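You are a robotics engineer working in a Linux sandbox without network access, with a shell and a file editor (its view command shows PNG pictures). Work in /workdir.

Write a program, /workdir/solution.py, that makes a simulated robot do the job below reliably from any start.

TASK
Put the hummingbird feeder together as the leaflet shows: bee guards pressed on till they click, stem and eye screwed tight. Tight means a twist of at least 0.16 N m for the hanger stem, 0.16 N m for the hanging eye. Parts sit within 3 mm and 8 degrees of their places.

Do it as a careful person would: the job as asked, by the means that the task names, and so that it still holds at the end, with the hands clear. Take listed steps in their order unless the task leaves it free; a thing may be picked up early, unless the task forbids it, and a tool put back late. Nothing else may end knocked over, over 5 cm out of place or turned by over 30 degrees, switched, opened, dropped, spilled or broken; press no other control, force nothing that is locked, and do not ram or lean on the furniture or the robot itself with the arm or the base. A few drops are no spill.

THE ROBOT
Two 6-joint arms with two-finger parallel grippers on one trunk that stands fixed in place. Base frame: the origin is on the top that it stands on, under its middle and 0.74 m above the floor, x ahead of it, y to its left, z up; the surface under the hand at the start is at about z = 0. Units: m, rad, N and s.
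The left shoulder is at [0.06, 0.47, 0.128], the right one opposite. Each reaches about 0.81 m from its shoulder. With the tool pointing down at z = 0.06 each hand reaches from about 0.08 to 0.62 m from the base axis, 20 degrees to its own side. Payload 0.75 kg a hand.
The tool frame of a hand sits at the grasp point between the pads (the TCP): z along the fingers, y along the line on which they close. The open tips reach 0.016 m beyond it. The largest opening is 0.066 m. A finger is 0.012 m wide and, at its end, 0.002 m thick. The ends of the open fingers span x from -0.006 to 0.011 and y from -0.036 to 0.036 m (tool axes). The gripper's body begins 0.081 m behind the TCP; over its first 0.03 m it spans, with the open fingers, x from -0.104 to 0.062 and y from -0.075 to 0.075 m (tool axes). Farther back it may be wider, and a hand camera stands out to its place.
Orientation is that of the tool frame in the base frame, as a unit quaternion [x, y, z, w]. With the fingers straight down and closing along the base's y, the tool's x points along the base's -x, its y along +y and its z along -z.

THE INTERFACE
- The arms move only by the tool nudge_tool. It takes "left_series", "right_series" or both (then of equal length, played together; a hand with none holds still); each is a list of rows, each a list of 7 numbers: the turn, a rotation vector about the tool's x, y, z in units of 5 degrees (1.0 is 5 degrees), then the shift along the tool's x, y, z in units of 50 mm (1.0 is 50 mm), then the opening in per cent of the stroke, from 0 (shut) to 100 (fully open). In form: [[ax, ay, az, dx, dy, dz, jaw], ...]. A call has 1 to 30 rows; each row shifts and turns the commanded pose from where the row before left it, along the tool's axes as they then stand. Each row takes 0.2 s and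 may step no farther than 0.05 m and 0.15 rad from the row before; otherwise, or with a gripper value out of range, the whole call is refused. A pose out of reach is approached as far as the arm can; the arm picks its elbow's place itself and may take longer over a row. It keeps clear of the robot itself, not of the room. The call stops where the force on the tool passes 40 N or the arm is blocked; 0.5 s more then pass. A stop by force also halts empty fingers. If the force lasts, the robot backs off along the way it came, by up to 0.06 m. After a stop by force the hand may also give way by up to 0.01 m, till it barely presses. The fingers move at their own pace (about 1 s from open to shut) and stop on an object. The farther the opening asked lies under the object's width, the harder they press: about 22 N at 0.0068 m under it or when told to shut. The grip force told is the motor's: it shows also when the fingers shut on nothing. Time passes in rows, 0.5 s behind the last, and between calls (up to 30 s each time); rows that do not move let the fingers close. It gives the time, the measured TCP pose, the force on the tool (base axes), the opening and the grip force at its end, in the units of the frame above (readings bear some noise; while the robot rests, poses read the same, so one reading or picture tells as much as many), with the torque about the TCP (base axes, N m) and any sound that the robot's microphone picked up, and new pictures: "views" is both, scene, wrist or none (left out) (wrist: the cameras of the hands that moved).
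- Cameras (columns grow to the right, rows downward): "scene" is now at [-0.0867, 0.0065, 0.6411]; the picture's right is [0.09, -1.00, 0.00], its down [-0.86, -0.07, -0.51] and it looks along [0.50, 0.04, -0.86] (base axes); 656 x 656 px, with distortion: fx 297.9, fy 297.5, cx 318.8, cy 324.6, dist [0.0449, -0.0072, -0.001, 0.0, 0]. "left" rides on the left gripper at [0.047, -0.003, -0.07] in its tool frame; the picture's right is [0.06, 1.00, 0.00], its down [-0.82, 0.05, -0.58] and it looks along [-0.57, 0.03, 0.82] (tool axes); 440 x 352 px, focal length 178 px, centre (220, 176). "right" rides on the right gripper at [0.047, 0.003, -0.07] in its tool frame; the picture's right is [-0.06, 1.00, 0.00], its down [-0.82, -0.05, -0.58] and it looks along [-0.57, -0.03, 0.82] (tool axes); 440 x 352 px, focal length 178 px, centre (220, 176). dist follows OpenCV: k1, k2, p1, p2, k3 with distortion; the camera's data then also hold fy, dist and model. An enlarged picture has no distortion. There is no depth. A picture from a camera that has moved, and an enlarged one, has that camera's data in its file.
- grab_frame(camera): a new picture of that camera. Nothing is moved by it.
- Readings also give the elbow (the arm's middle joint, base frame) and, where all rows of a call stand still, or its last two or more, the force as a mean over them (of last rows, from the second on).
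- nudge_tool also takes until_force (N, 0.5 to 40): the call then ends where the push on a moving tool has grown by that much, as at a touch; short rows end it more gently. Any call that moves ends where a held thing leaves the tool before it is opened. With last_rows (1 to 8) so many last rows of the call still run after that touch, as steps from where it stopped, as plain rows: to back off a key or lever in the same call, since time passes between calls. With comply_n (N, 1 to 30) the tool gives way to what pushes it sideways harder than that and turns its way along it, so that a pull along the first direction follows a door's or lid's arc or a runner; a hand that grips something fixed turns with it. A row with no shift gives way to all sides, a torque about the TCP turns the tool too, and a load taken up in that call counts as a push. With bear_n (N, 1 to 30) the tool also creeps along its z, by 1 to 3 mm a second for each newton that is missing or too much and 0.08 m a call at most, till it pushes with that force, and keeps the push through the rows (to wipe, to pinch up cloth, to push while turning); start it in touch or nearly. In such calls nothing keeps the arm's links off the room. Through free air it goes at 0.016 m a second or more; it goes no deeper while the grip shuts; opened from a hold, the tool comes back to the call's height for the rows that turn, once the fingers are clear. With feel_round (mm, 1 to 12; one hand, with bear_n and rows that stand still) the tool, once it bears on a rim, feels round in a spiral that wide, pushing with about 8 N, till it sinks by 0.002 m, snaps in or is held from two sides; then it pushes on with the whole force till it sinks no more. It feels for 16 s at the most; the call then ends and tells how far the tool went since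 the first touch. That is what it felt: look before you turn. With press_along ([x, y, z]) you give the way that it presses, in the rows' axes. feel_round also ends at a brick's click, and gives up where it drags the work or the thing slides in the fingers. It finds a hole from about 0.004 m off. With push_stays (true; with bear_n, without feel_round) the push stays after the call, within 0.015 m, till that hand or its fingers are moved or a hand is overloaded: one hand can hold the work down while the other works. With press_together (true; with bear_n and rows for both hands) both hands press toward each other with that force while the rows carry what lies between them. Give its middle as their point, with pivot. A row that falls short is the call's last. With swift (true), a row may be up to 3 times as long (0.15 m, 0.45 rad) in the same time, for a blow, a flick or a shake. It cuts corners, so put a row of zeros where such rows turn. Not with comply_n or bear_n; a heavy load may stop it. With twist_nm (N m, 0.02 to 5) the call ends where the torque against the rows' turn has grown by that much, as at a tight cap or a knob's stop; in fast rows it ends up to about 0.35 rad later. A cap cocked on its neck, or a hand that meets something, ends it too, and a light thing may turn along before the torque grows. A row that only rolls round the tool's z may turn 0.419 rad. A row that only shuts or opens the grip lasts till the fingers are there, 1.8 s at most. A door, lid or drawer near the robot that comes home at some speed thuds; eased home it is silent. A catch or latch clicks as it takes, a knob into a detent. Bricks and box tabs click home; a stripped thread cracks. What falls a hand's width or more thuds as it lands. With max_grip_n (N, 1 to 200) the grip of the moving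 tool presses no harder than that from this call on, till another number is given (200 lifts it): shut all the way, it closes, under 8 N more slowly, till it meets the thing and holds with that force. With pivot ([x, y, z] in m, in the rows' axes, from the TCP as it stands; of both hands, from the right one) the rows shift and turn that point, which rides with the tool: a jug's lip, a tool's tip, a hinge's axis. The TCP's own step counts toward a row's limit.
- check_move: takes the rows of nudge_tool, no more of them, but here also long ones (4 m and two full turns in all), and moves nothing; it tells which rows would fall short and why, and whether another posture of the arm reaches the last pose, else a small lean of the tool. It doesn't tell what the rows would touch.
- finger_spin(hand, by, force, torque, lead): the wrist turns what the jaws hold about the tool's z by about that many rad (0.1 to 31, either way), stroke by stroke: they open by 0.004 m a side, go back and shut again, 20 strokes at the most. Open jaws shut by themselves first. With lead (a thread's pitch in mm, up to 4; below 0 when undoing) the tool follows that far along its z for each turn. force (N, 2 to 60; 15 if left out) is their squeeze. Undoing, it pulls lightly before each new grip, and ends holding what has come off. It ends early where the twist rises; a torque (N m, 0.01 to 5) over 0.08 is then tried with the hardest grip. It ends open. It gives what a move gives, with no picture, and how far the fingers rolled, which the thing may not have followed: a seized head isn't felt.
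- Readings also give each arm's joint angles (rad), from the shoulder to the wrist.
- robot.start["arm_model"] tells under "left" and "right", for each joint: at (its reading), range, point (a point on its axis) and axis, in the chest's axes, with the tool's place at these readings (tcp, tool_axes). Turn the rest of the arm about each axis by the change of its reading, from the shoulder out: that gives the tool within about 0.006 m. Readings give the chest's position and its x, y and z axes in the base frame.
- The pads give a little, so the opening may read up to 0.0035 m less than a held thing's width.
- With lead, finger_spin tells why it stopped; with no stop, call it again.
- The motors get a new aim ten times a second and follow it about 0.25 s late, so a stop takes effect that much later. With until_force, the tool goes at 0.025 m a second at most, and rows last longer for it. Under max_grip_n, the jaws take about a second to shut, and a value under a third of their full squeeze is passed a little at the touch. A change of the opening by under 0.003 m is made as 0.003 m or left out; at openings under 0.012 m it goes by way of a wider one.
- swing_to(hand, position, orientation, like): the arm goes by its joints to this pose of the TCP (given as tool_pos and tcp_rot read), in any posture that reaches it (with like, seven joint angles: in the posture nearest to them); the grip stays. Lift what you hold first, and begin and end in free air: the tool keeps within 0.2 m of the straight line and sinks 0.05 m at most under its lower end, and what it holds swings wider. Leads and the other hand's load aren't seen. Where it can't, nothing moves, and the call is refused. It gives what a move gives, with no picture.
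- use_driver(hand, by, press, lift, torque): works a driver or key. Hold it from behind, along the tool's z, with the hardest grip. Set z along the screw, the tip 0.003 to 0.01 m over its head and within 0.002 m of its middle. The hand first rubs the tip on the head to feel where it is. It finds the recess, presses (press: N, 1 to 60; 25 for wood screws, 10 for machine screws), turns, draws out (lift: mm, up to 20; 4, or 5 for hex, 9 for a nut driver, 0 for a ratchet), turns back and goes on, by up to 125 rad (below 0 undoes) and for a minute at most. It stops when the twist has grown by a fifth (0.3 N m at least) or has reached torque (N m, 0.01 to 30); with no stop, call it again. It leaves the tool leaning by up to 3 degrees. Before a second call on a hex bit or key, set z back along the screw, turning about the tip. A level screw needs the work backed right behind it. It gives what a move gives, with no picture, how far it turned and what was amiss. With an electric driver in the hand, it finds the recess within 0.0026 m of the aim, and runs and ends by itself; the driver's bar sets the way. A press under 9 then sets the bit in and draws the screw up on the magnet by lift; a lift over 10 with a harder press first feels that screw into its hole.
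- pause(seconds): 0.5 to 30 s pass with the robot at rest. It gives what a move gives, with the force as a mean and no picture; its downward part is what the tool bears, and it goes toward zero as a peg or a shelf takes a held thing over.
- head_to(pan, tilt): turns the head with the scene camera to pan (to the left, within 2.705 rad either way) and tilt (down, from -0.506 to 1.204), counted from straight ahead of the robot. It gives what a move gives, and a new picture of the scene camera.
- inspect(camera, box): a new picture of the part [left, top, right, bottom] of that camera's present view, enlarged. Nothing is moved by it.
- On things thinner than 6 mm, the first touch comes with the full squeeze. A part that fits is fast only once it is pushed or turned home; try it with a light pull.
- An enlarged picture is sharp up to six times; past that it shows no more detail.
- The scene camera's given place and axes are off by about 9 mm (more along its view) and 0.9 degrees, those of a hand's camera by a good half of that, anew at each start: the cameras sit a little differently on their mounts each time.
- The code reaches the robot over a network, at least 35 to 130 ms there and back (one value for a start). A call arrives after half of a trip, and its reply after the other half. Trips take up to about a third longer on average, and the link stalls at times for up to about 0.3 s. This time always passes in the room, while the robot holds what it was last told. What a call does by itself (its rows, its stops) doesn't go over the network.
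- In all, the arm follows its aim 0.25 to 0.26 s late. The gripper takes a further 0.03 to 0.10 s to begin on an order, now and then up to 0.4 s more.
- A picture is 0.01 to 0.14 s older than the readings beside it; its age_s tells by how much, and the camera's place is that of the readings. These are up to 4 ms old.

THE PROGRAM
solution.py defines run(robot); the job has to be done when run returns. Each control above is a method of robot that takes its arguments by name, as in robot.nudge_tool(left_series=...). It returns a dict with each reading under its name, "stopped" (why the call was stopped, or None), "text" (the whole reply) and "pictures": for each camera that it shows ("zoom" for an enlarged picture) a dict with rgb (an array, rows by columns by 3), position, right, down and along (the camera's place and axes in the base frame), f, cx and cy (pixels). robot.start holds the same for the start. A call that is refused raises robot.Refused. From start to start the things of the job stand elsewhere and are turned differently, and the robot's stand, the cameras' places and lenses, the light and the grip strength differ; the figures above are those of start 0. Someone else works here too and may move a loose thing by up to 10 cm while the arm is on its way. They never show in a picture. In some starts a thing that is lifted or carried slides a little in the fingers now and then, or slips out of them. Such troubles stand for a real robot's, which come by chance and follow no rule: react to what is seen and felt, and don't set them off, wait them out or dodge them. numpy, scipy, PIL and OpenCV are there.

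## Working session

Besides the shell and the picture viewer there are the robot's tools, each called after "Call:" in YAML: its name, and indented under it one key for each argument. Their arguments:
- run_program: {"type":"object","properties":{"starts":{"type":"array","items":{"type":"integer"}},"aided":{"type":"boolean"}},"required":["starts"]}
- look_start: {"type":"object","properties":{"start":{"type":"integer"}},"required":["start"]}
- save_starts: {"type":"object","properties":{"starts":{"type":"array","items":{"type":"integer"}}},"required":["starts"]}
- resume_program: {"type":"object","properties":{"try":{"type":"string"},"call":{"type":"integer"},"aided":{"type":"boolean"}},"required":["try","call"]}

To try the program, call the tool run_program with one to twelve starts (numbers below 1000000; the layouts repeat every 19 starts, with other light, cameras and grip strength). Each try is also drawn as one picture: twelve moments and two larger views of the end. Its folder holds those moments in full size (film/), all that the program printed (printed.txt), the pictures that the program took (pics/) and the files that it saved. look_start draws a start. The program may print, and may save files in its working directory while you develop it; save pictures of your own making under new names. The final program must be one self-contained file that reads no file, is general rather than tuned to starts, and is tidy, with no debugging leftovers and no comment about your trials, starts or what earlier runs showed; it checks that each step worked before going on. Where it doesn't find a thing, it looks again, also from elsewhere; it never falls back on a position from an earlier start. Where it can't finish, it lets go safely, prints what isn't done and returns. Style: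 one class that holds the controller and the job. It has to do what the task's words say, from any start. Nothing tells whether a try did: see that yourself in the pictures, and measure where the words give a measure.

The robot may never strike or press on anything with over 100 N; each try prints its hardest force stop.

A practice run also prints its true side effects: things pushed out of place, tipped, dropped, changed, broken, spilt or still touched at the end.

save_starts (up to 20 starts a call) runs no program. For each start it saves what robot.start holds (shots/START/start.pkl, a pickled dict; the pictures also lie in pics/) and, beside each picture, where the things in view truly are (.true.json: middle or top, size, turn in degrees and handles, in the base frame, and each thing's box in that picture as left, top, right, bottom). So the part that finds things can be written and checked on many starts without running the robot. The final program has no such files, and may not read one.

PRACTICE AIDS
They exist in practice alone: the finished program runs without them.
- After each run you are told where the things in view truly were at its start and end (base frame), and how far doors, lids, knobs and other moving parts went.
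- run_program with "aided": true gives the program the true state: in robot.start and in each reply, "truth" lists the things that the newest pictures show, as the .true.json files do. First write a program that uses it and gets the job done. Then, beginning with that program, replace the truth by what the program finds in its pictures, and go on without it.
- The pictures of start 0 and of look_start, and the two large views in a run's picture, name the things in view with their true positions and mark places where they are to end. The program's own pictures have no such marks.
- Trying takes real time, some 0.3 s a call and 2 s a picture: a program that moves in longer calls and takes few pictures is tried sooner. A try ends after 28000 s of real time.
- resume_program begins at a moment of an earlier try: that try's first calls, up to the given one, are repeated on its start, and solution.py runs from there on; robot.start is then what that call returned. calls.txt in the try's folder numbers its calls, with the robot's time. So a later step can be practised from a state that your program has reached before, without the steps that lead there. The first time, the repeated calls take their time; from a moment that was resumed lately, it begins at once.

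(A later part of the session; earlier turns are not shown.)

Call:
run_program:
  starts: [21,25,26,27,28,30,32,33,34,35,36,10]
  aided: true

```text
start 21: the program ran to its end; ended at 1237 s after 802 calls; force stops 0; side effects: none; picture: runs/027_start21/film.png
truly, at the start (base frame, m): feeder dish middle [0.38, 0.05, 0.032], turned -90.0 degrees; feeder cover middle [0.456, 0.381, 0.014], turned 174.0 degrees; feeder flower middle [0.527, 0.001, 0.008], turned 49.0 degrees; feeder flower middle [0.265, 0.067, 0.008], turned 79.0 degrees; feeder flower middle [0.182, -0.126, 0.008], turned -103.0 degrees; feeder flower middle [0.301, -0.432, 0.008], turned 22.0 degrees; feeder flower middle [0.238, -0.179, 0.008], turned 8.0 degrees; ant moat middle [0.349, 0.219, 0.012], turned 85.0 degrees; bee guard middle [0.247, -0.022, 0.008], turned -25.0 degrees; bee guard middle [0.418, 0.212, 0.008], turned -112.0 degrees; bee guard middle [0.231, -0.091, 0.008], turned -145.0 degrees; bee guard middle [0.44, -0.248, 0.008], turned 132.0 degrees; bee guard middle [0.357, -0.117, 0.008], turned 96.0 degrees; hanger stem middle [0.519, 0.08, 0.01], turned 169.0 degrees; hanging eye middle [0.614, 0.152, 0.008], turned -79.0 degrees; hummingbird feeder leaflet middle [0.622, -0.33, 0.133], turned -91.0 degrees
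truly, at the end (base frame, m): feeder cover middle [0.218, 0.004, 0.044], turned 113.0 degrees; feeder flower middle [0.256, -0.041, 0.041], turned 36.0 degrees; feeder flower middle [0.272, 0.026, 0.041], turned -32.0 degrees; feeder flower middle [0.213, 0.061, 0.041], turned 110.0 degrees; feeder flower middle [0.188, -0.046, 0.041], turned -28.0 degrees; feeder flower middle [0.162, 0.017, 0.041], turned -30.0 degrees; ant moat middle [0.218, 0.005, 0.118], turned 63.0 degrees; bee guard middle [0.213, 0.061, 0.057], turned -129.0 degrees; bee guard middle [0.271, 0.026, 0.057], turned -170.0 degrees; bee guard middle [0.161, 0.017, 0.057], turned 154.0 degrees; bee guard middle [0.256, -0.04, 0.057], turned 171.0 degrees; bee guard middle [0.188, -0.046, 0.057], turned 33.0 degrees; hanger stem middle [0.218, 0.004, 0.096], turned -127.0 degrees; hanging eye middle [0.218, 0.004, 0.155], turned -143.0 degrees; hummingbird feeder leaflet middle [0.622, -0.33, 0.133], turned -91.0 degrees
Setback: the guard has slipped out of the fingers
Setback: the flower has slipped out of the fingers
Setback: the flower isn't as it was seen
Setback: the eye doesn't get tight
Setback: the fingers have missed the eye
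Setback: the fingers have missed the eye
Setback: the fingers have missed the eye
Setback: the fingers have missed the eye
Setback: the fingers have missed the eye
Setback: the fingers have missed the eye
Setback: the fingers have missed the eye
Setback: the fingers have missed the eye
Setback: the fingers have missed the eye
Giving up: too many setbacks
Not done: eye

start 25: the program ran to its end; ended at 964 s after 661 calls; force stops 0; side effects: none; picture: runs/027_start25/film.png
truly, at the start (base frame, m): feeder dish middle [0.415, 0.118, 0.032], turned 0.0 degrees; feeder cover middle [0.326, 0.448, 0.014], turned 8.0 degrees; feeder flower middle [0.226, -0.082, 0.008], turned -110.0 degrees; feeder flower middle [0.108, -0.294, 0.008], turned 61.0 degrees; feeder flower middle [0.225, -0.011, 0.008], turned 16.0 degrees; feeder flower middle [0.355, -0.062, 0.008], turned -150.0 degrees; feeder flower middle [0.193, -0.171, 0.008], turned 9.0 degrees; ant moat middle [0.247, 0.168, 0.012], turned 96.0 degrees; bee guard middle [0.163, -0.251, 0.008], turned 177.0 degrees; bee guard middle [0.297, -0.144, 0.008], turned 163.0 degrees; bee guard middle [0.383, -0.16, 0.008], turned -84.0 degrees; bee guard middle [0.071, 0.156, 0.008], turned -66.0 degrees; bee guard middle [0.386, -0.334, 0.008], turned 71.0 degrees; hanger stem middle [0.149, 0.259, 0.01], turned 160.0 degrees; hanging eye middle [0.293, 0.264, 0.008], turned -86.0 degrees; hummingbird feeder leaflet middle [0.653, -0.191, 0.133], turned -88.0 degrees
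truly, at the end (base frame, m): feeder cover middle [0.23, 0.007, 0.044], turned -29.0 degrees; feeder flower middle [0.202, -0.044, 0.041], turned -173.0 degrees; feeder flower middle [0.282, 0.031, 0.041], turned -176.0 degrees; feeder flower middle [0.269, -0.036, 0.041], turned 114.0 degrees; feeder flower middle [0.173, 0.018, 0.041], turned -29.0 degrees; feeder flower middle [0.223, 0.064, 0.041], turned -99.0 degrees; ant moat middle [0.229, 0.005, 0.118], turned 19.0 degrees; bee guard middle [0.223, 0.064, 0.057], turned 15.0 degrees; bee guard middle [0.202, -0.044, 0.057], turned 162.0 degrees; bee guard middle [0.173, 0.018, 0.057], turned -53.0 degrees; bee guard middle [0.283, 0.031, 0.057], turned 125.0 degrees; bee guard middle [0.27, -0.036, 0.057], turned 79.0 degrees; hanger stem middle [0.23, 0.006, 0.096], turned 161.0 degrees; hanging eye middle [0.23, 0.006, 0.155], turned 46.0 degrees
Setback: the hand hasn't got to its aim
Setback: the hand hasn't got to its aim
Setback: the hand hasn't got to its aim
Setback: the hand hasn't got to its aim
Setback: the hand hasn't got to its aim
Setback: the hand hasn't got to its aim
The feeder is put together.

start 26: the program ran to its end; ended at 1842 s after 1029 calls; force stops 0; side effects: none; picture: runs/027_start26/film.png
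truly, at the start (base frame, m): feeder dish middle [0.467, 0.138, 0.032], turned 40.0 degrees; feeder cover middle [0.457, 0.406, 0.014], turned 105.0 degrees; feeder flower middle [0.409, -0.195, 0.008], turned -90.0 degrees; feeder flower middle [0.444, -0.063, 0.008], turned -13.0 degrees; feeder flower middle [0.313, -0.082, 0.008], turned -178.0 degrees; feeder flower middle [0.24, 0.031, 0.008], turned -93.0 degrees; feeder flower middle [0.485, -0.124, 0.008], turned -127.0 degrees; ant moat middle [0.128, 0.136, 0.012], turned 35.0 degrees; bee guard middle [0.341, -0.203, 0.008], turned -171.0 degrees; bee guard middle [0.269, 0.26, 0.008], turned 139.0 degrees; bee guard middle [0.273, -0.204, 0.008], turned -116.0 degrees; bee guard middle [0.315, 0.072, 0.008], turned 26.0 degrees; bee guard middle [0.171, -0.061, 0.008], turned -50.0 degrees; hanger stem middle [0.187, 0.314, 0.01], turned 144.0 degrees; hanging eye middle [0.352, -0.282, 0.008], turned -88.0 degrees; hummingbird feeder leaflet middle [0.68, -0.215, 0.133], turned -99.0 degrees
truly, at the end (base frame, m): feeder cover middle [0.216, -0.004, 0.044], turned -102.0 degrees; feeder flower middle [0.21, 0.053, 0.041], turned -175.0 degrees; feeder flower middle [0.254, -0.048, 0.041], turned -173.0 degrees; feeder flower middle [0.16, 0.008, 0.041], turned 111.0 degrees; feeder flower middle [0.269, 0.019, 0.041], turned 113.0 degrees; feeder flower middle [0.187, -0.054, 0.041], turned -177.0 degrees; ant moat middle [0.216, -0.004, 0.118], turned 78.0 degrees; bee guard middle [0.21, 0.054, 0.057], turned 35.0 degrees; bee guard middle [0.269, 0.019, 0.057], turned -40.0 degrees; bee guard middle [0.159, 0.008, 0.057], turned -177.0 degrees; bee guard middle [0.187, -0.054, 0.057],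 turned -40.0 degrees; bee guard middle [0.254, -0.047, 0.057], turned 63.0 degrees; hanger stem middle [0.216, -0.004, 0.096], turned 13.0 degrees; hanging eye middle [0.216, -0.004, 0.155], turned 175.0 degrees
Setback: not found: stem
Setback: not found: guard, stem
Setback: not found: guard, stem
Setback: not found: guard, stem
Setback: not found: guard, stem
Setback: not found: guard, stem
Setback: not found: guard, stem
Setback: not found: guard, stem
Setback: not found: guard, stem
Setback: not found: guard, stem
Giving up: too many setbacks
Not done: flower, guard, stem

start 27: the program ran to its end; ended at 1502 s after 989 calls; force stops 0; side effects: none; picture: runs/027_start27/film.png
truly, at the start (base frame, m): feeder dish middle [0.532, 0.357, 0.032], turned -104.0 degrees; feeder cover middle [0.268, 0.331, 0.014], turned -168.0 degrees; feeder flower middle [0.342, -0.107, 0.008], turned 161.0 degrees; feeder flower middle [0.413, -0.009, 0.008], turned 3.0 degrees; feeder flower middle [0.259, -0.154, 0.008], turned -176.0 degrees; feeder flower middle [0.126, -0.249, 0.008], turned -124.0 degrees; feeder flower middle [0.45, -0.175, 0.008], turned 111.0 degrees; ant moat middle [0.255, -0.007, 0.012], turned 41.0 degrees; bee guard middle [0.316, -0.293, 0.008], turned 41.0 degrees; bee guard middle [0.243, -0.364, 0.008], turned -23.0 degrees; bee guard middle [0.467, -0.349, 0.008], turned 149.0 degrees; bee guard middle [0.43, -0.077, 0.008], turned 144.0 degrees; bee guard middle [0.317, -0.207, 0.008], turned 157.0 degrees; hanger stem middle [0.487, 0.013, 0.01], turned -80.0 degrees; hanging eye middle [0.537, 0.225, 0.008], turned 87.0 degrees; hummingbird feeder leaflet middle [0.66, -0.283, 0.133], turned -97.0 degrees
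truly, at the end (base frame, m): feeder cover middle [0.2, 0.018, 0.044], turned -16.0 degrees; feeder flower middle [0.142, 0.016, 0.041], turned 55.0 degrees; feeder flower middle [0.248, -0.014, 0.041], turned -87.0 degrees; feeder flower middle [0.18, 0.073, 0.041], turned 56.0 degrees; feeder flower middle [0.246, 0.054, 0.041], turned 56.0 degrees; feeder flower middle [0.184, -0.037, 0.041], turned 56.0 degrees; ant moat middle [0.199, 0.019, 0.118], turned -45.0 degrees; bee guard middle [0.142, 0.017, 0.057], turned -8.0 degrees; bee guard middle [0.248, -0.014, 0.057], turned 91.0 degrees; bee guard middle [0.184, -0.037, 0.057], turned 112.0 degrees; bee guard middle [0.246, 0.054, 0.057], turned 89.0 degrees; bee guard middle [0.18, 0.073, 0.057], turned 96.0 degrees; hanger stem middle [0.2, 0.019, 0.096], turned 77.0 degrees; hanging eye middle [0.2, 0.019, 0.155], turned 102.0 degrees
Setback: not found: stem
Setback: not found: stem
Setback: not found: stem
Setback: not found: stem
Setback: not found: stem
Setback: not found: stem
Setback: not found: stem
Setback: not found: stem
Setback: not found: stem
Setback: not found: stem
Giving up: too many setbacks
Not done: stem

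start 28: the program ran to its end; ended at 805 s after 523 calls; force stops 0; side effects: none; picture: runs/027_start28/film.png
truly, at the start (base frame, m): feeder dish middle [0.332, 0.014, 0.032], turned 173.0 degrees; feeder cover middle [0.332, 0.386, 0.014], turned 31.0 degrees; feeder flower middle [0.253, -0.243, 0.008], turned -150.0 degrees; feeder flower middle [0.302, -0.352, 0.008], turned -41.0 degrees; feeder flower middle [0.157, -0.205, 0.008], turned -2.0 degrees; feeder flower middle [0.389, -0.167, 0.008], turned -85.0 degrees; feeder flower middle [0.161, 0.017, 0.008], turned -38.0 degrees; ant moat middle [0.142, -0.116, 0.012], turned -175.0 degrees; bee guard middle [0.447, 0.13, 0.008], turned 136.0 degrees; bee guard middle [0.299, -0.171, 0.008], turned -126.0 degrees; bee guard middle [0.206, -0.153, 0.008], turned -148.0 degrees; bee guard middle [0.456, -0.109, 0.008], turned -88.0 degrees; bee guard middle [0.316, -0.294, 0.008], turned 133.0 degrees; hanger stem middle [0.16, 0.147, 0.01], turned 76.0 degrees; hanging eye middle [0.308, 0.166, 0.008], turned 150.0 degrees; hummingbird feeder leaflet middle [0.637, -0.178, 0.133], turned -94.0 degrees
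truly, at the end (base frame, m): feeder cover middle [0.235, -0.004, 0.044], turned -147.0 degrees; feeder flower middle [0.272, 0.04, 0.041], turned 72.0 degrees; feeder flower middle [0.179, -0.019, 0.041], turned -76.0 degrees; feeder flower middle [0.232, -0.062, 0.041], turned -6.0 degrees; feeder flower middle [0.204, 0.044, 0.041], turned 143.0 degrees; feeder flower middle [0.289, -0.026, 0.041], turned -74.0 degrees; ant moat middle [0.235, -0.005, 0.118], turned -102.0 degrees; bee guard middle [0.289, -0.025, 0.057], turned 71.0 degrees; bee guard middle [0.203, 0.044, 0.057], turned 152.0 degrees; bee guard middle [0.231, -0.062, 0.057], turned -121.0 degrees; bee guard middle [0.179, -0.019, 0.057], turned 170.0 degrees; bee guard middle [0.271, 0.041, 0.057], turned -46.0 degrees; hanger stem middle [0.234, -0.005, 0.096], turned 162.0 degrees; hanging eye middle [0.234, -0.005, 0.155], turned 23.0 degrees
Setback: the fingers have missed the eye
Setback: the fingers have missed the eye
The feeder is put together.

start 30: the program ran to its end; ended at 540 s after 355 calls; force stops 0; side effects: none; picture: runs/027_start30/film.png
truly, at the start (base frame, m): feeder dish middle [0.33, -0.1, 0.032], turned -90.0 degrees; feeder cover middle [0.143, 0.242, 0.014], turned -51.0 degrees; feeder flower middle [0.177, -0.163, 0.008], turned 6.0 degrees; feeder flower middle [0.37, -0.404, 0.008], turned -59.0 degrees; feeder flower middle [0.411, -0.264, 0.008], turned -29.0 degrees; feeder flower middle [0.441, -0.046, 0.008], turned 1.0 degrees; feeder flower middle [0.188, 0.044, 0.008], turned 40.0 degrees; ant moat middle [0.24, -0.232, 0.012], turned -26.0 degrees; bee guard middle [0.343, -0.225, 0.008], turned 130.0 degrees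; bee guard middle [0.204, -0.404, 0.008], turned -85.0 degrees; bee guard middle [0.159, -0.309, 0.008], turned -132.0 degrees; bee guard middle [0.387, -0.211, 0.008], turned 170.0 degrees; bee guard middle [0.219, -0.079, 0.008], turned -153.0 degrees; hanger stem middle [0.518, 0.039, 0.01], turned -1.0 degrees; hanging eye middle [0.518, -0.118, 0.008], turned 136.0 degrees; hummingbird feeder leaflet middle [0.622, -0.46, 0.133], turned -97.0 degrees
truly, at the end (base frame, m): feeder dish middle [0.274, 0.007, 0.032], turned -92.0 degrees; feeder cover middle [0.275, 0.007, 0.044], turned 9.0 degrees; feeder flower middle [0.412, -0.344, 0.008], turned 102.0 degrees; feeder flower middle [0.284, -0.05, 0.042], turned 9.0 degrees; feeder flower middle [0.332, -0.002, 0.042], turned 8.0 degrees; feeder flower middle [0.234, 0.048, 0.042], turned 81.0 degrees; feeder flower middle [0.224, -0.02, 0.042], turned 8.0 degrees; ant moat middle [0.24, -0.232, 0.012], turned -26.0 degrees; bee guard middle [0.343, -0.225, 0.008], turned 130.0 degrees; bee guard middle [0.204, -0.404, 0.008], turned -85.0 degrees; bee guard middle [0.159, -0.309, 0.008], turned -132.0 degrees; bee guard middle [0.387, -0.211, 0.008], turned 170.0 degrees; bee guard middle [0.333, 0.204, 0.008], turned -52.0 degrees; hanger stem middle [0.518, 0.039, 0.01], turned -1.0 degrees; hanging eye middle [0.518, -0.118, 0.008], turned 136.0 degrees; hummingbird feeder leaflet middle [0.622, -0.46, 0.133], turned -97.0 degrees
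Setback: this arm can't bring the flower to its place
Setback: this arm can't bring the flower to its place
Setback: this arm can't bring the flower to its place
Setback: this arm can't bring the flower to its place
Setback: this arm can't bring the flower to its place
Setback: this arm can't bring the flower to its place
Setback: this arm can't bring the flower to its place
Setback: this arm can't bring the flower to its place
Setback: this arm can't bring the flower to its place
Setback: this arm can't bring the flower to its place
Giving up: too many setbacks
Not done: flower, guard, guard, guard, guard, guard, stem, moat, eye

start 32: the program ran to its end; ended at 2663 s after 2077 calls; force stops 1, the hardest at 40 N; side effects: none; picture: runs/027_start32/film.png
truly, at the start (base frame, m): feeder dish middle [0.35, 0.053, 0.032], turned -151.0 degrees; feeder cover middle [0.281, 0.466, 0.014], turned 62.0 degrees; feeder flower middle [0.493, -0.275, 0.008], turned 168.0 degrees; feeder flower middle [0.177, -0.054, 0.008], turned -175.0 degrees; feeder flower middle [0.42, -0.119, 0.008], turned -12.0 degrees; feeder flower middle [0.537, 0.217, 0.008], turned -157.0 degrees; feeder flower middle [0.231, -0.111, 0.008], turned -109.0 degrees; ant moat middle [0.184, 0.116, 0.012], turned -92.0 degrees; bee guard middle [0.241, -0.193, 0.008], turned -155.0 degrees; bee guard middle [0.21, 0.02, 0.008], turned 17.0 degrees; bee guard middle [0.138, -0.111, 0.008], turned 179.0 degrees; bee guard middle [0.525, 0.002, 0.008], turned -42.0 degrees; bee guard middle [0.429, -0.176, 0.008], turned -3.0 degrees; hanger stem middle [0.585, 0.076, 0.01], turned -100.0 degrees; hanging eye middle [0.326, 0.223, 0.008], turned -160.0 degrees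; hummingbird feeder leaflet middle [0.659, -0.186, 0.133], turned -91.0 degrees
truly, at the end (base frame, m): feeder cover middle [0.223, 0.01, 0.044], turned -42.0 degrees; feeder flower middle [0.279, 0.021, 0.041], turned 175.0 degrees; feeder flower middle [0.184, -0.034, 0.041], turned -113.0 degrees; feeder flower middle [0.251, -0.04, 0.041], turned 30.0 degrees; feeder flower middle [0.17, 0.033, 0.041], turned 30.0 degrees; feeder flower middle [0.229, 0.067, 0.041], turned -113.0 degrees; ant moat middle [0.222, 0.008, 0.118], turned 169.0 degrees; bee guard middle [0.17, 0.034, 0.057], turned 120.0 degrees; bee guard middle [0.251, -0.041, 0.057], turned 118.0 degrees; bee guard middle [0.229, 0.067, 0.057], turned 81.0 degrees; bee guard middle [0.28, 0.021, 0.057], turned -70.0 degrees; bee guard middle [0.184, -0.033, 0.057], turned -91.0 degrees; hanger stem middle [0.223, 0.009, 0.096], turned -19.0 degrees; hanging eye middle [0.223, 0.009, 0.155], turned 17.0 degrees
Setback: the flower isn't as it was seen
Setback: stopped in row 2 (right hand): the force on the tool passed its limit at 40 N (the readings are from after the stop); the commanded pose is now the measured one
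Setback: not found: stem
Setback: not found: flower, stem
Setback: not found: flower, stem
Setback: not found: flower, stem
Setback: not found: flower, stem
Setback: not found: flower, stem
Setback: not found: flower, stem
Setback: not found: flower, stem
Setback: not found: flower, stem
Setback: not found: flower, stem
Giving up: too many setbacks
Not done: flower, stem

start 33: the program ran to its end; ended at 307 s after 208 calls; force stops 0; side effects: none; picture: runs/027_start33/film.png
truly, at the start (base frame, m): feeder dish middle [0.311, 0.086, 0.032], turned -90.0 degrees; feeder cover middle [0.292, 0.44, 0.014], turned -149.0 degrees; feeder flower middle [0.381, -0.131, 0.008], turned 9.0 degrees; feeder flower middle [0.26, -0.085, 0.008], turned -118.0 degrees; feeder flower middle [0.014, -0.118, 0.008], turned -87.0 degrees; feeder flower middle [0.193, 0.173, 0.008], turned 83.0 degrees; feeder flower middle [0.375, -0.218, 0.008], turned -93.0 degrees; ant moat middle [0.158, 0.082, 0.012], turned -20.0 degrees; bee guard middle [0.503, -0.099, 0.008], turned -128.0 degrees; bee guard middle [0.147, -0.099, 0.008], turned 28.0 degrees; bee guard middle [0.21, -0.169, 0.008], turned 148.0 degrees; bee guard middle [0.405, -0.064, 0.008], turned 8.0 degrees; bee guard middle [0.254, -0.267, 0.008], turned -144.0 degrees; hanger stem middle [0.122, 0.239, 0.01], turned 143.0 degrees; hanging eye middle [0.436, 0.027, 0.008], turned -62.0 degrees; hummingbird feeder leaflet middle [0.645, -0.169, 0.133], turned -89.0 degrees
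truly, at the end (base frame, m): feeder dish middle [0.26, 0.002, 0.032], turned -90.0 degrees; feeder cover middle [0.26, 0.003, 0.044], turned 152.0 degrees; feeder flower middle [0.268, -0.054, 0.042], turned 80.0 degrees; feeder flower middle [0.208, -0.022, 0.042], turned -63.0 degrees; feeder flower middle [0.014, -0.118, 0.008], turned -87.0 degrees; feeder flower middle [0.22, 0.045, 0.042], turned 7.0 degrees; feeder flower middle [0.318, -0.007, 0.042], turned -65.0 degrees; ant moat middle [0.274, 0.253, 0.012], turned -20.0 degrees; bee guard middle [0.503, -0.099, 0.008], turned -128.0 degrees; bee guard middle [0.147, -0.099, 0.008], turned 28.0 degrees; bee guard middle [0.21, -0.169, 0.008], turned 148.0 degrees; bee guard middle [0.405, -0.064, 0.008], turned 8.0 degrees; bee guard middle [0.254, -0.267, 0.008], turned -144.0 degrees; hanger stem middle [0.122, 0.239, 0.01], turned 143.0 degrees; hanging eye middle [0.436, 0.027, 0.008], turned -62.0 degrees
Setback: no flower can be gripped
Setback: no flower can be gripped
Setback: no flower can be gripped
Setback: no flower can be gripped
Setback: no flower can be gripped
Setback: no flower can be gripped
Setback: no flower can be gripped
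Setback: no flower can be gripped
Setback: no flower can be gripped
Setback: no flower can be gripped
Giving up: too many setbacks
Not done: flower, guard, guard, guard, guard, guard, stem, moat, eye

start 34: the program ran to its end; ended at 704 s after 479 calls; force stops 0; side effects: none; picture: runs/027_start34/film.png
truly, at the start (base frame, m): feeder dish middle [0.258, 0.178, 0.032], turned 167.0 degrees; feeder cover middle [0.285, 0.453, 0.014], turned -23.0 degrees; feeder flower middle [0.217, -0.038, 0.008], turned 59.0 degrees; feeder flower middle [0.33, -0.155, 0.008], turned -92.0 degrees; feeder flower middle [0.328, 0.002, 0.008], turned 127.0 degrees; feeder flower middle [0.395, -0.183, 0.008], turned -35.0 degrees; feeder flower middle [0.327, -0.267, 0.008], turned 66.0 degrees; ant moat middle [0.102, -0.065, 0.012], turned -126.0 degrees; bee guard middle [0.392, -0.086, 0.008], turned -113.0 degrees; bee guard middle [0.257, -0.231, 0.008], turned -173.0 degrees; bee guard middle [0.427, 0.141, 0.008], turned 149.0 degrees; bee guard middle [0.391, -0.287, 0.008], turned -1.0 degrees; bee guard middle [0.352, -0.056, 0.008], turned -51.0 degrees; hanger stem middle [0.122, 0.236, 0.01], turned 170.0 degrees; hanging eye middle [0.49, 0.147, 0.008], turned 164.0 degrees; hummingbird feeder leaflet middle [0.614, -0.224, 0.133], turned -87.0 degrees
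truly, at the end (base frame, m): feeder dish middle [0.251, -0.003, 0.032], turned 168.0 degrees; feeder cover middle [0.25, -0.002, 0.044], turned 4.0 degrees; feeder flower middle [0.281, 0.047, 0.042], turned 5.0 degrees; feeder flower middle [0.197, -0.024, 0.042], turned -139.0 degrees; feeder flower middle [0.212, 0.042, 0.042], turned 75.0 degrees; feeder flower middle [0.306, -0.016, 0.042], turned 149.0 degrees; feeder flower middle [0.254, -0.06, 0.042], turned 150.0 degrees; ant moat middle [0.213, -0.199, 0.012], turned -65.0 degrees; bee guard middle [0.254, -0.06, 0.057], turned -124.0 degrees; bee guard middle [0.196, -0.024, 0.057], turned 101.0 degrees; bee guard middle [0.213, 0.042, 0.057], turned -125.0 degrees; bee guard middle [0.281, 0.047, 0.057], turned 144.0 degrees; bee guard middle [0.307, -0.016, 0.057], turned -97.0 degrees; hanger stem middle [0.122, 0.236, 0.01], turned 170.0 degrees; hanging eye middle [0.49, 0.147, 0.008], turned 164.0 degrees
Setback: the hand hasn't got to its aim
Setback: the hand hasn't got to its aim
Setback: the hand hasn't got to its aim
Setback: the hand hasn't got to its aim
Setback: the hand hasn't got to its aim
Setback: the hand hasn't got to its aim
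Setback: the hand hasn't got to its aim
Setback: the hand hasn't got to its aim
Setback: the hand hasn't got to its aim
Setback: the hand hasn't got to its aim
Giving up: too many setbacks
Not done: stem, moat, eye

start 35: the program ran to its end; ended at 870 s after 538 calls; force stops 0; side effects: none; picture: runs/027_start35/film.png
truly, at the start (base frame, m): feeder dish middle [0.298, 0.162, 0.032], turned -159.0 degrees; feeder cover middle [0.307, 0.436, 0.014], turned 60.0 degrees; feeder flower middle [0.283, -0.06, 0.008], turned -134.0 degrees; feeder flower middle [0.113, -0.255, 0.008], turned 141.0 degrees; feeder flower middle [0.422, -0.287, 0.008], turned 23.0 degrees; feeder flower middle [0.302, -0.142, 0.008], turned 45.0 degrees; feeder flower middle [0.5, -0.066, 0.008], turned -35.0 degrees; ant moat middle [0.111, 0.095, 0.012], turned -51.0 degrees; bee guard middle [0.421, -0.019, 0.008], turned -6.0 degrees; bee guard middle [0.133, -0.187, 0.008], turned -11.0 degrees; bee guard middle [0.48, 0.118, 0.008], turned 59.0 degrees; bee guard middle [0.364, -0.193, 0.008], turned -89.0 degrees; bee guard middle [0.076, -0.101, 0.008], turned 49.0 degrees; hanger stem middle [0.376, -0.009, 0.01], turned -79.0 degrees; hanging eye middle [0.18, -0.119, 0.008], turned 150.0 degrees; hummingbird feeder leaflet middle [0.654, -0.133, 0.133], turned -92.0 degrees
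truly, at the end (base frame, m): feeder cover middle [0.219, 0.004, 0.044], turned 12.0 degrees; feeder flower middle [0.243, 0.057, 0.041], turned 156.0 degrees; feeder flower middle [0.231, -0.053, 0.041], turned 154.0 degrees; feeder flower middle [0.169, -0.025, 0.041], turned -62.0 degrees; feeder flower middle [0.176, 0.043, 0.041], turned -60.0 degrees; feeder flower middle [0.276, -0.002, 0.041], turned -60.0 degrees; ant moat middle [0.219, 0.005, 0.118], turned -58.0 degrees; bee guard middle [0.23, -0.053, 0.057], turned -34.0 degrees; bee guard middle [0.176, 0.043, 0.057], turned -130.0 degrees; bee guard middle [0.242, 0.057, 0.057], turned -117.0 degrees; bee guard middle [0.168, -0.025, 0.057], turned 165.0 degrees; bee guard middle [0.276, -0.002, 0.057], turned -94.0 degrees; hanger stem middle [0.218, 0.004, 0.096], turned -37.0 degrees; hanging eye middle [0.218, 0.004, 0.155], turned 155.0 degrees
Setback: the guard isn't as it was seen
The feeder is put together.

start 36: the program ran to its end; ended at 943 s after 592 calls; force stops 1, the hardest at 40 N; side effects: none; picture: runs/027_start36/film.png
truly, at the start (base frame, m): feeder dish middle [0.21, 0.048, 0.032], turned -79.0 degrees; feeder cover middle [0.282, 0.372, 0.014], turned 2.0 degrees; feeder flower middle [0.355, 0.037, 0.008], turned 13.0 degrees; feeder flower middle [0.456, -0.24, 0.008], turned 179.0 degrees; feeder flower middle [0.139, -0.128, 0.008], turned 105.0 degrees; feeder flower middle [0.413, -0.102, 0.008], turned 152.0 degrees; feeder flower middle [0.34, -0.316, 0.008], turned -6.0 degrees; ant moat middle [0.44, 0.213, 0.012], turned -165.0 degrees; bee guard middle [0.303, -0.105, 0.008], turned -53.0 degrees; bee guard middle [0.464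, 0.025, 0.008], turned 163.0 degrees; bee guard middle [0.404, -0.211, 0.008], turned -27.0 degrees; bee guard middle [0.483, -0.365, 0.008], turned 117.0 degrees; bee guard middle [0.376, -0.029, 0.008], turned 58.0 degrees; hanger stem middle [0.403, 0.116, 0.01], turned 25.0 degrees; hanging eye middle [0.559, 0.139, 0.008], turned -166.0 degrees
truly, at the end (base frame, m): feeder cover middle [0.218, 0.031, 0.044], turned 165.0 degrees; feeder flower middle [0.276, 0.034, 0.041], turned 23.0 degrees; feeder flower middle [0.233, 0.087, 0.041], turned 93.0 degrees; feeder flower middle [0.238, -0.023, 0.041], turned -51.0 degrees; feeder flower middle [0.173, -0.005, 0.041], turned 165.0 degrees; feeder flower middle [0.17, 0.062, 0.041], turned -50.0 degrees; ant moat middle [0.217, 0.032, 0.118], turned 63.0 degrees; bee guard middle [0.173, -0.006, 0.057], turned -67.0 degrees; bee guard middle [0.238, -0.024, 0.057], turned 121.0 degrees; bee guard middle [0.169, 0.062, 0.057], turned -1.0 degrees; bee guard middle [0.276, 0.033, 0.057], turned 12.0 degrees; bee guard middle [0.233, 0.087, 0.057], turned -46.0 degrees; hanger stem middle [0.218, 0.031, 0.096], turned -178.0 degrees; hanging eye middle [0.218, 0.031, 0.155], turned 2.0 degrees
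Setback: the flower isn't as it was seen
Setback: stopped in row 2 (right hand): the force on the tool passed its limit at 40 N (the readings are from after the stop); the commanded pose is now the measured one
The feeder is put together.

start 10: the program ran to its end; ended at 1163 s after 682 calls; force stops 0; side effects: none; picture: runs/027_start10/film.png
truly, at the start (base frame, m): feeder dish middle [0.232, 0.085, 0.032], turned 83.0 degrees; feeder cover middle [0.366, 0.328, 0.014], turned -4.0 degrees; feeder flower middle [0.319, -0.137, 0.008], turned -25.0 degrees; feeder flower middle [0.218, -0.351, 0.008], turned 50.0 degrees; feeder flower middle [0.085, -0.225, 0.008], turned 177.0 degrees; feeder flower middle [0.155, 0.21, 0.008], turned -2.0 degrees; feeder flower middle [0.295, -0.35, 0.008], turned 91.0 degrees; ant moat middle [0.091, -0.134, 0.012], turned -50.0 degrees; bee guard middle [0.284, -0.078, 0.008], turned -136.0 degrees; bee guard middle [0.29, -0.245, 0.008], turned -106.0 degrees; bee guard middle [0.441, 0.071, 0.008], turned -159.0 degrees; bee guard middle [0.166, -0.214, 0.008], turned -27.0 degrees; bee guard middle [0.253, -0.235, 0.008], turned -137.0 degrees; hanger stem middle [0.409, -0.036, 0.01], turned -19.0 degrees; hanging eye middle [0.187, -0.091, 0.008], turned 170.0 degrees; hummingbird feeder leaflet middle [0.559, -0.297, 0.133], turned -91.0 degrees
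truly, at the end (base frame, m): feeder cover middle [0.24, 0.031, 0.044], turned -85.0 degrees; feeder flower middle [0.227, -0.026, 0.041], turned 59.0 degrees; feeder flower middle [0.29, 0.001, 0.041], turned 132.0 degrees; feeder flower middle [0.284, 0.069, 0.041], turned 130.0 degrees; feeder flower middle [0.218, 0.084, 0.041], turned -88.0 degrees; feeder flower middle [0.183, 0.026, 0.041], turned 58.0 degrees; ant moat middle [0.241, 0.032, 0.118], turned 106.0 degrees; bee guard middle [0.183, 0.025, 0.057], turned 17.0 degrees; bee guard middle [0.227, -0.026, 0.057], turned -75.0 degrees; bee guard middle [0.29, 0.001, 0.057], turned -160.0 degrees; bee guard middle [0.284, 0.069, 0.057], turned 162.0 degrees; bee guard middle [0.218, 0.084, 0.057], turned 92.0 degrees; hanger stem middle [0.24, 0.031, 0.096], turned 70.0 degrees; hanging eye middle [0.299, -0.095, 0.008], turned -125.0 degrees; hummingbird feeder leaflet middle [0.559, -0.297, 0.133], turned -91.0 degrees
Setback: the flower has slipped out of the fingers
Setback: the other hand can't hold the feeder
Setback: the eye has slipped out of the fingers
Setback: the eye isn't as it was seen
Setback: no eye can be gripped
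Setback: no eye can be gripped
Setback: no eye can be gripped
Setback: no eye can be gripped
Setback: no eye can be gripped
Setback: no eye can be gripped
Setback: no eye can be gripped
Setback: no eye can be gripped
Giving up: too many setbacks
Not done: eye
```

```bash
cd /workdir && for r in 21 28; do echo == $r; grep -h 'roll\|RAISED\|grip eye\|steady\|slide_f' runs/027_start$r/dev.txt | cut -c1-150 | tail -42; done
```

```text
== 21
[572 862s]   grip eye14 w 21.0 N 30.8
[590 886s] roll -2.47 -> 2.62 of 2.75 False along 3 twist 0.07
[602 899s]   grip eye14 w 20.3 N 31.2
[606 905s] roll -0.53 -> 2.46 of 2.75 False along 11 twist 0.07
[606 905s] steady right left
[611 916s] steady -> [-2.75 -2.65 -2.55 -2.45 -2.35 -2.25 -2.15 -2.05 -1.95 -1.85 w [49.0, 65.9]
[617 922s]   grip eye14 w 20.3 N 31.0
[620 930s] roll -0.71 -> 0.78 of 2.75 False along 1 twist 0.23
[627 938s]   grip eye14 w 19.5 N 30.9
[630 946s] roll -2.36 -> -0.87 of 2.75 False along 1 twist 0.23
[633 948s]   grip eye14 w 19.5 N 30.7
[636 956s] roll -0.88 -> 0.61 of 2.75 False along 0 twist 0.23
[641 962s]   grip eye14 w 19.5 N 31.4
[644 970s] roll -2.54 -> -1.05 of 2.75 False along 1 twist 0.22
[649 975s]   grip eye14 w 19.8 N 30.5
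[652 983s] roll -1.06 -> 0.42 of 2.75 False along 1 twist 0.21
[657 989s]   grip eye14 w 19.5 N 31.2
[660 998s] roll -2.71 -> -1.24 of 2.75 False along 1 twist 0.2
[664 1001s]   grip eye14 w 20.2 N 31.3
[667 1009s] roll -1.26 -> 0.21 of 2.75 False along 0 twist 0.19
[672 1014s]   grip eye14 w 19.5 N 31.2
[675 1023s] roll 0.20 -> 1.67 of 2.75 False along 0 twist 0.18
[678 1027s] screw_tight RAISED RuntimeError("the eye doesn't get tight") 
[687 1043s] slide_feeder [0.23 0.   0.  ]
[703 1065s]   grip eye14 w 24.3 N 31.1
[703 1065s] screw_tight RAISED RuntimeError('the fingers have missed the eye') 
[715 1089s]   grip eye14 w 25.6 N 31.2
[715 1089s] screw_tight RAISED RuntimeError('the fingers have missed the eye') 
[727 1109s]   grip eye14 w 25.3 N 31.0
[727 1109s] screw_tight RAISED RuntimeError('the fingers have missed the eye') 
[739 1130s]   grip eye14 w 25.9 N 31.1
[739 1130s] screw_tight RAISED RuntimeError('the fingers have missed the eye') 
[751 1148s]   grip eye14 w 24.3 N 30.6
[751 1148s] screw_tight RAISED RuntimeError('the fingers have missed the eye') 
[763 1168s]   grip eye14 w 25.3 N 31.4
[763 1168s] screw_tight RAISED RuntimeError('the fingers have missed the eye') 
[774 1190s]   grip eye14 w 25.6 N 31.5
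[774 1190s] screw_tight RAISED RuntimeError('the fingers have missed the eye') 
[787 1210s]   grip eye14 w 24.8 N 30.9
[787 1210s] screw_tight RAISED RuntimeError('the fingers have missed the eye') 
[799 1230s]   grip eye14 w 24.6 N 30.9
[799 1230s] screw_tight RAISED RuntimeError('the fingers have missed the eye') 
== 28
[297 447s] roll -2.38 -> 2.71 of 2.75 False along 4 twist 0.07
[309 466s] roll -2.51 -> 2.59 of 2.75 False along 0 twist 0.07
[316 481s] roll -2.66 -> 2.74 of 2.75 False along 3 twist 0.07
[324 494s] roll -2.49 -> 1.89 of 2.75 True along 24 twist 0.07
[324 494s] steady right left
[329 505s] steady -> [-2.75 -2.65 -2.55 -2.45 -2.35 -2.25 -2.15 -2.05 -1.95 -1.85 w [39.1, 66.0]
[339 521s] roll -2.58 -> -1.52 of -0.55 True along 7 twist 0.23
[342 526s] slide_feeder [0.23 0.   0.  ]
[407 620s]   grip eye14 w 32.9 N 25.7
[420 646s]   grip eye14 w 21.1 N 25.9
[432 664s] roll -2.32 -> 2.47 of 2.75 False along 1 twist 0.07
[442 676s]   grip eye14 w 21.1 N 25.9
[446 682s] roll -0.66 -> 2.64 of 2.75 False along 3 twist 0.07
[449 686s]   grip eye14 w 13.9 N 25.6
[449 686s] screw_tight RAISED RuntimeError('the fingers have missed the eye') 
[461 705s]   grip eye14 w 21.1 N 25.9
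[465 710s] roll -0.51 -> 2.49 of 2.75 False along 2 twist 0.07
[468 715s]   grip eye14 w 13.6 N 26.3
[468 715s] screw_tight RAISED RuntimeError('the fingers have missed the eye') 
[480 736s]   grip eye14 w 21.1 N 25.8
[484 742s] roll -1.45 -> 2.74 of 2.75 False along 3 twist 0.07
[487 747s]   grip eye14 w 21.1 N 25.7
[491 752s] roll -0.39 -> 2.61 of 2.75 False along 1 twist 0.07
[494 757s]   grip eye14 w 21.1 N 26.1
[500 763s] roll -0.54 -> 0.27 of 2.75 True along 1 twist 0.07
[500 763s] steady left right
[505 773s] steady -> [-2.75 -2.65 -2.55 -2.45 -2.35 -2.25 -2.15 -2.05 -1.95 -1.85 w [65.7, 49.0]
[510 779s]   grip eye14 w 21.1 N 26.2
[515 792s] roll 0.26 -> 1.45 of 2.75 True along 5 twist 0.23
```

```bash
cd /workdir && for r in 25 34; do echo == $r; grep -B7 "hasn't got" runs/027_start$r/dev.txt | grep -v '^chest\|^head\|joints allow' | cut -c1-190 | head -24; done
```

```text
== 25
right_elbow: [-0.014, -0.472, 0.425]
[324 476s]   go l 2 [152 248  22] e [ 4.8 -0.7  3.9] dq [  7 -13 -10  20   3 -10] F [-0.3, 1.0, -0.1]
[324 476s]   grip stem12 w 27.5 N 0.0
[324 476s] pick RAISED RuntimeError("the hand hasn't got to its aim") 
--
right_elbow: [-0.014, -0.472, 0.425]
[342 499s]   go l 2 [151 247  24] e [ 4.5 -1.6  5.9] dq [  3 -18 -16  34  11 -31] F [-0.9, 0.4, 0.2]
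[342 499s]   grip stem12 w 27.5 N 0.1
[342 499s] pick RAISED RuntimeError("the hand hasn't got to its aim") 
--
right_elbow: [-0.014, -0.472, 0.425]
[360 523s]   go l 3 [151 247  29] e [ 3.8 -1.2 10. ] dq [  1 -40 -18  56  23 -53] F [-0.6, 0.3, 0.1]
[360 523s]   grip stem12 w 27.5 N 0.0
[360 523s] pick RAISED RuntimeError("the hand hasn't got to its aim") 
--
right_elbow: [-0.014, -0.472, 0.425]
[378 546s]   go l 3 [150 245  36] e [ 2.9 -4.6 17.8] dq [  3 -58 -35  79  59 -80] F [0.0, 0.3, 0.2]
[378 546s]   grip stem12 w 27.5 N 0.0
[378 546s] pick RAISED RuntimeError("the hand hasn't got to its aim") 
--
right_elbow: [-0.014, -0.472, 0.425]
[396 570s]   go l 3 [151 245  29] e [ 4.4 -3.4 10. ] dq [ -6 -37 -19  45  13 -57] F [-0.7, 0.1, -0.2]
[396 570s]   grip stem12 w 27.5 N 0.0
[396 570s] pick RAISED RuntimeError("the hand hasn't got to its aim") 
== 34
right_elbow: [-0.0401, -0.4699, 0.4169]
[314 477s]   go l 4 [141 227  44] e [ 4.8 -4.5 24.6] dq [  -8  -94  -50  215   58 -230] F [0.6, 0.1, -0.7]
[314 477s]   grip stem12 w 28.1 N 0.1
[314 477s] pick RAISED RuntimeError("the hand hasn't got to its aim") 
--
right_elbow: [-0.0401, -0.4699, 0.4169]
[332 501s]   go l 4 [144 226  43] e [ 7.3 -5.6 24.3] dq [  13  -86  -41  147   58 -147] F [0.5, -0.8, -1.0]
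[332 501s]   grip stem12 w 28.1 N 0.0
[332 501s] pick RAISED RuntimeError("the hand hasn't got to its aim") 
--
right_elbow: [-0.0411, -0.4699, 0.4171]
[350 525s]   go l 4 [142 229  46] e [ 5.2 -2.6 28. ] dq [   5 -114  -46  226   74 -231] F [1.4, -0.2, -0.1]
[350 525s]   grip stem12 w 28.1 N 0.0
[350 525s] pick RAISED RuntimeError("the hand hasn't got to its aim") 
--
right_elbow: [-0.0411, -0.4699, 0.4171]
[368 550s]   go l 4 [140 227  47] e [ 3.2 -4.3 28.7] dq [  -1 -116  -41  197   70 -209] F [-1.3, -0.2, -0.4]
[368 550s]   grip stem12 w 28.1 N 0.0
[368 550s] pick RAISED RuntimeError("the hand hasn't got to its aim") 
--
right_elbow: [-0.0411, -0.4699, 0.4171]
[386 574s]   go l 4 [143 226  46] e [ 6.  -5.  27.9] dq [  -8 -114  -42  201   48 -215] F [0.6, -0.3, -1.2]
[386 574s]   grip stem12 w 28.1 N 0.1
[386 574s] pick RAISED RuntimeError("the hand hasn't got to its aim") 
```

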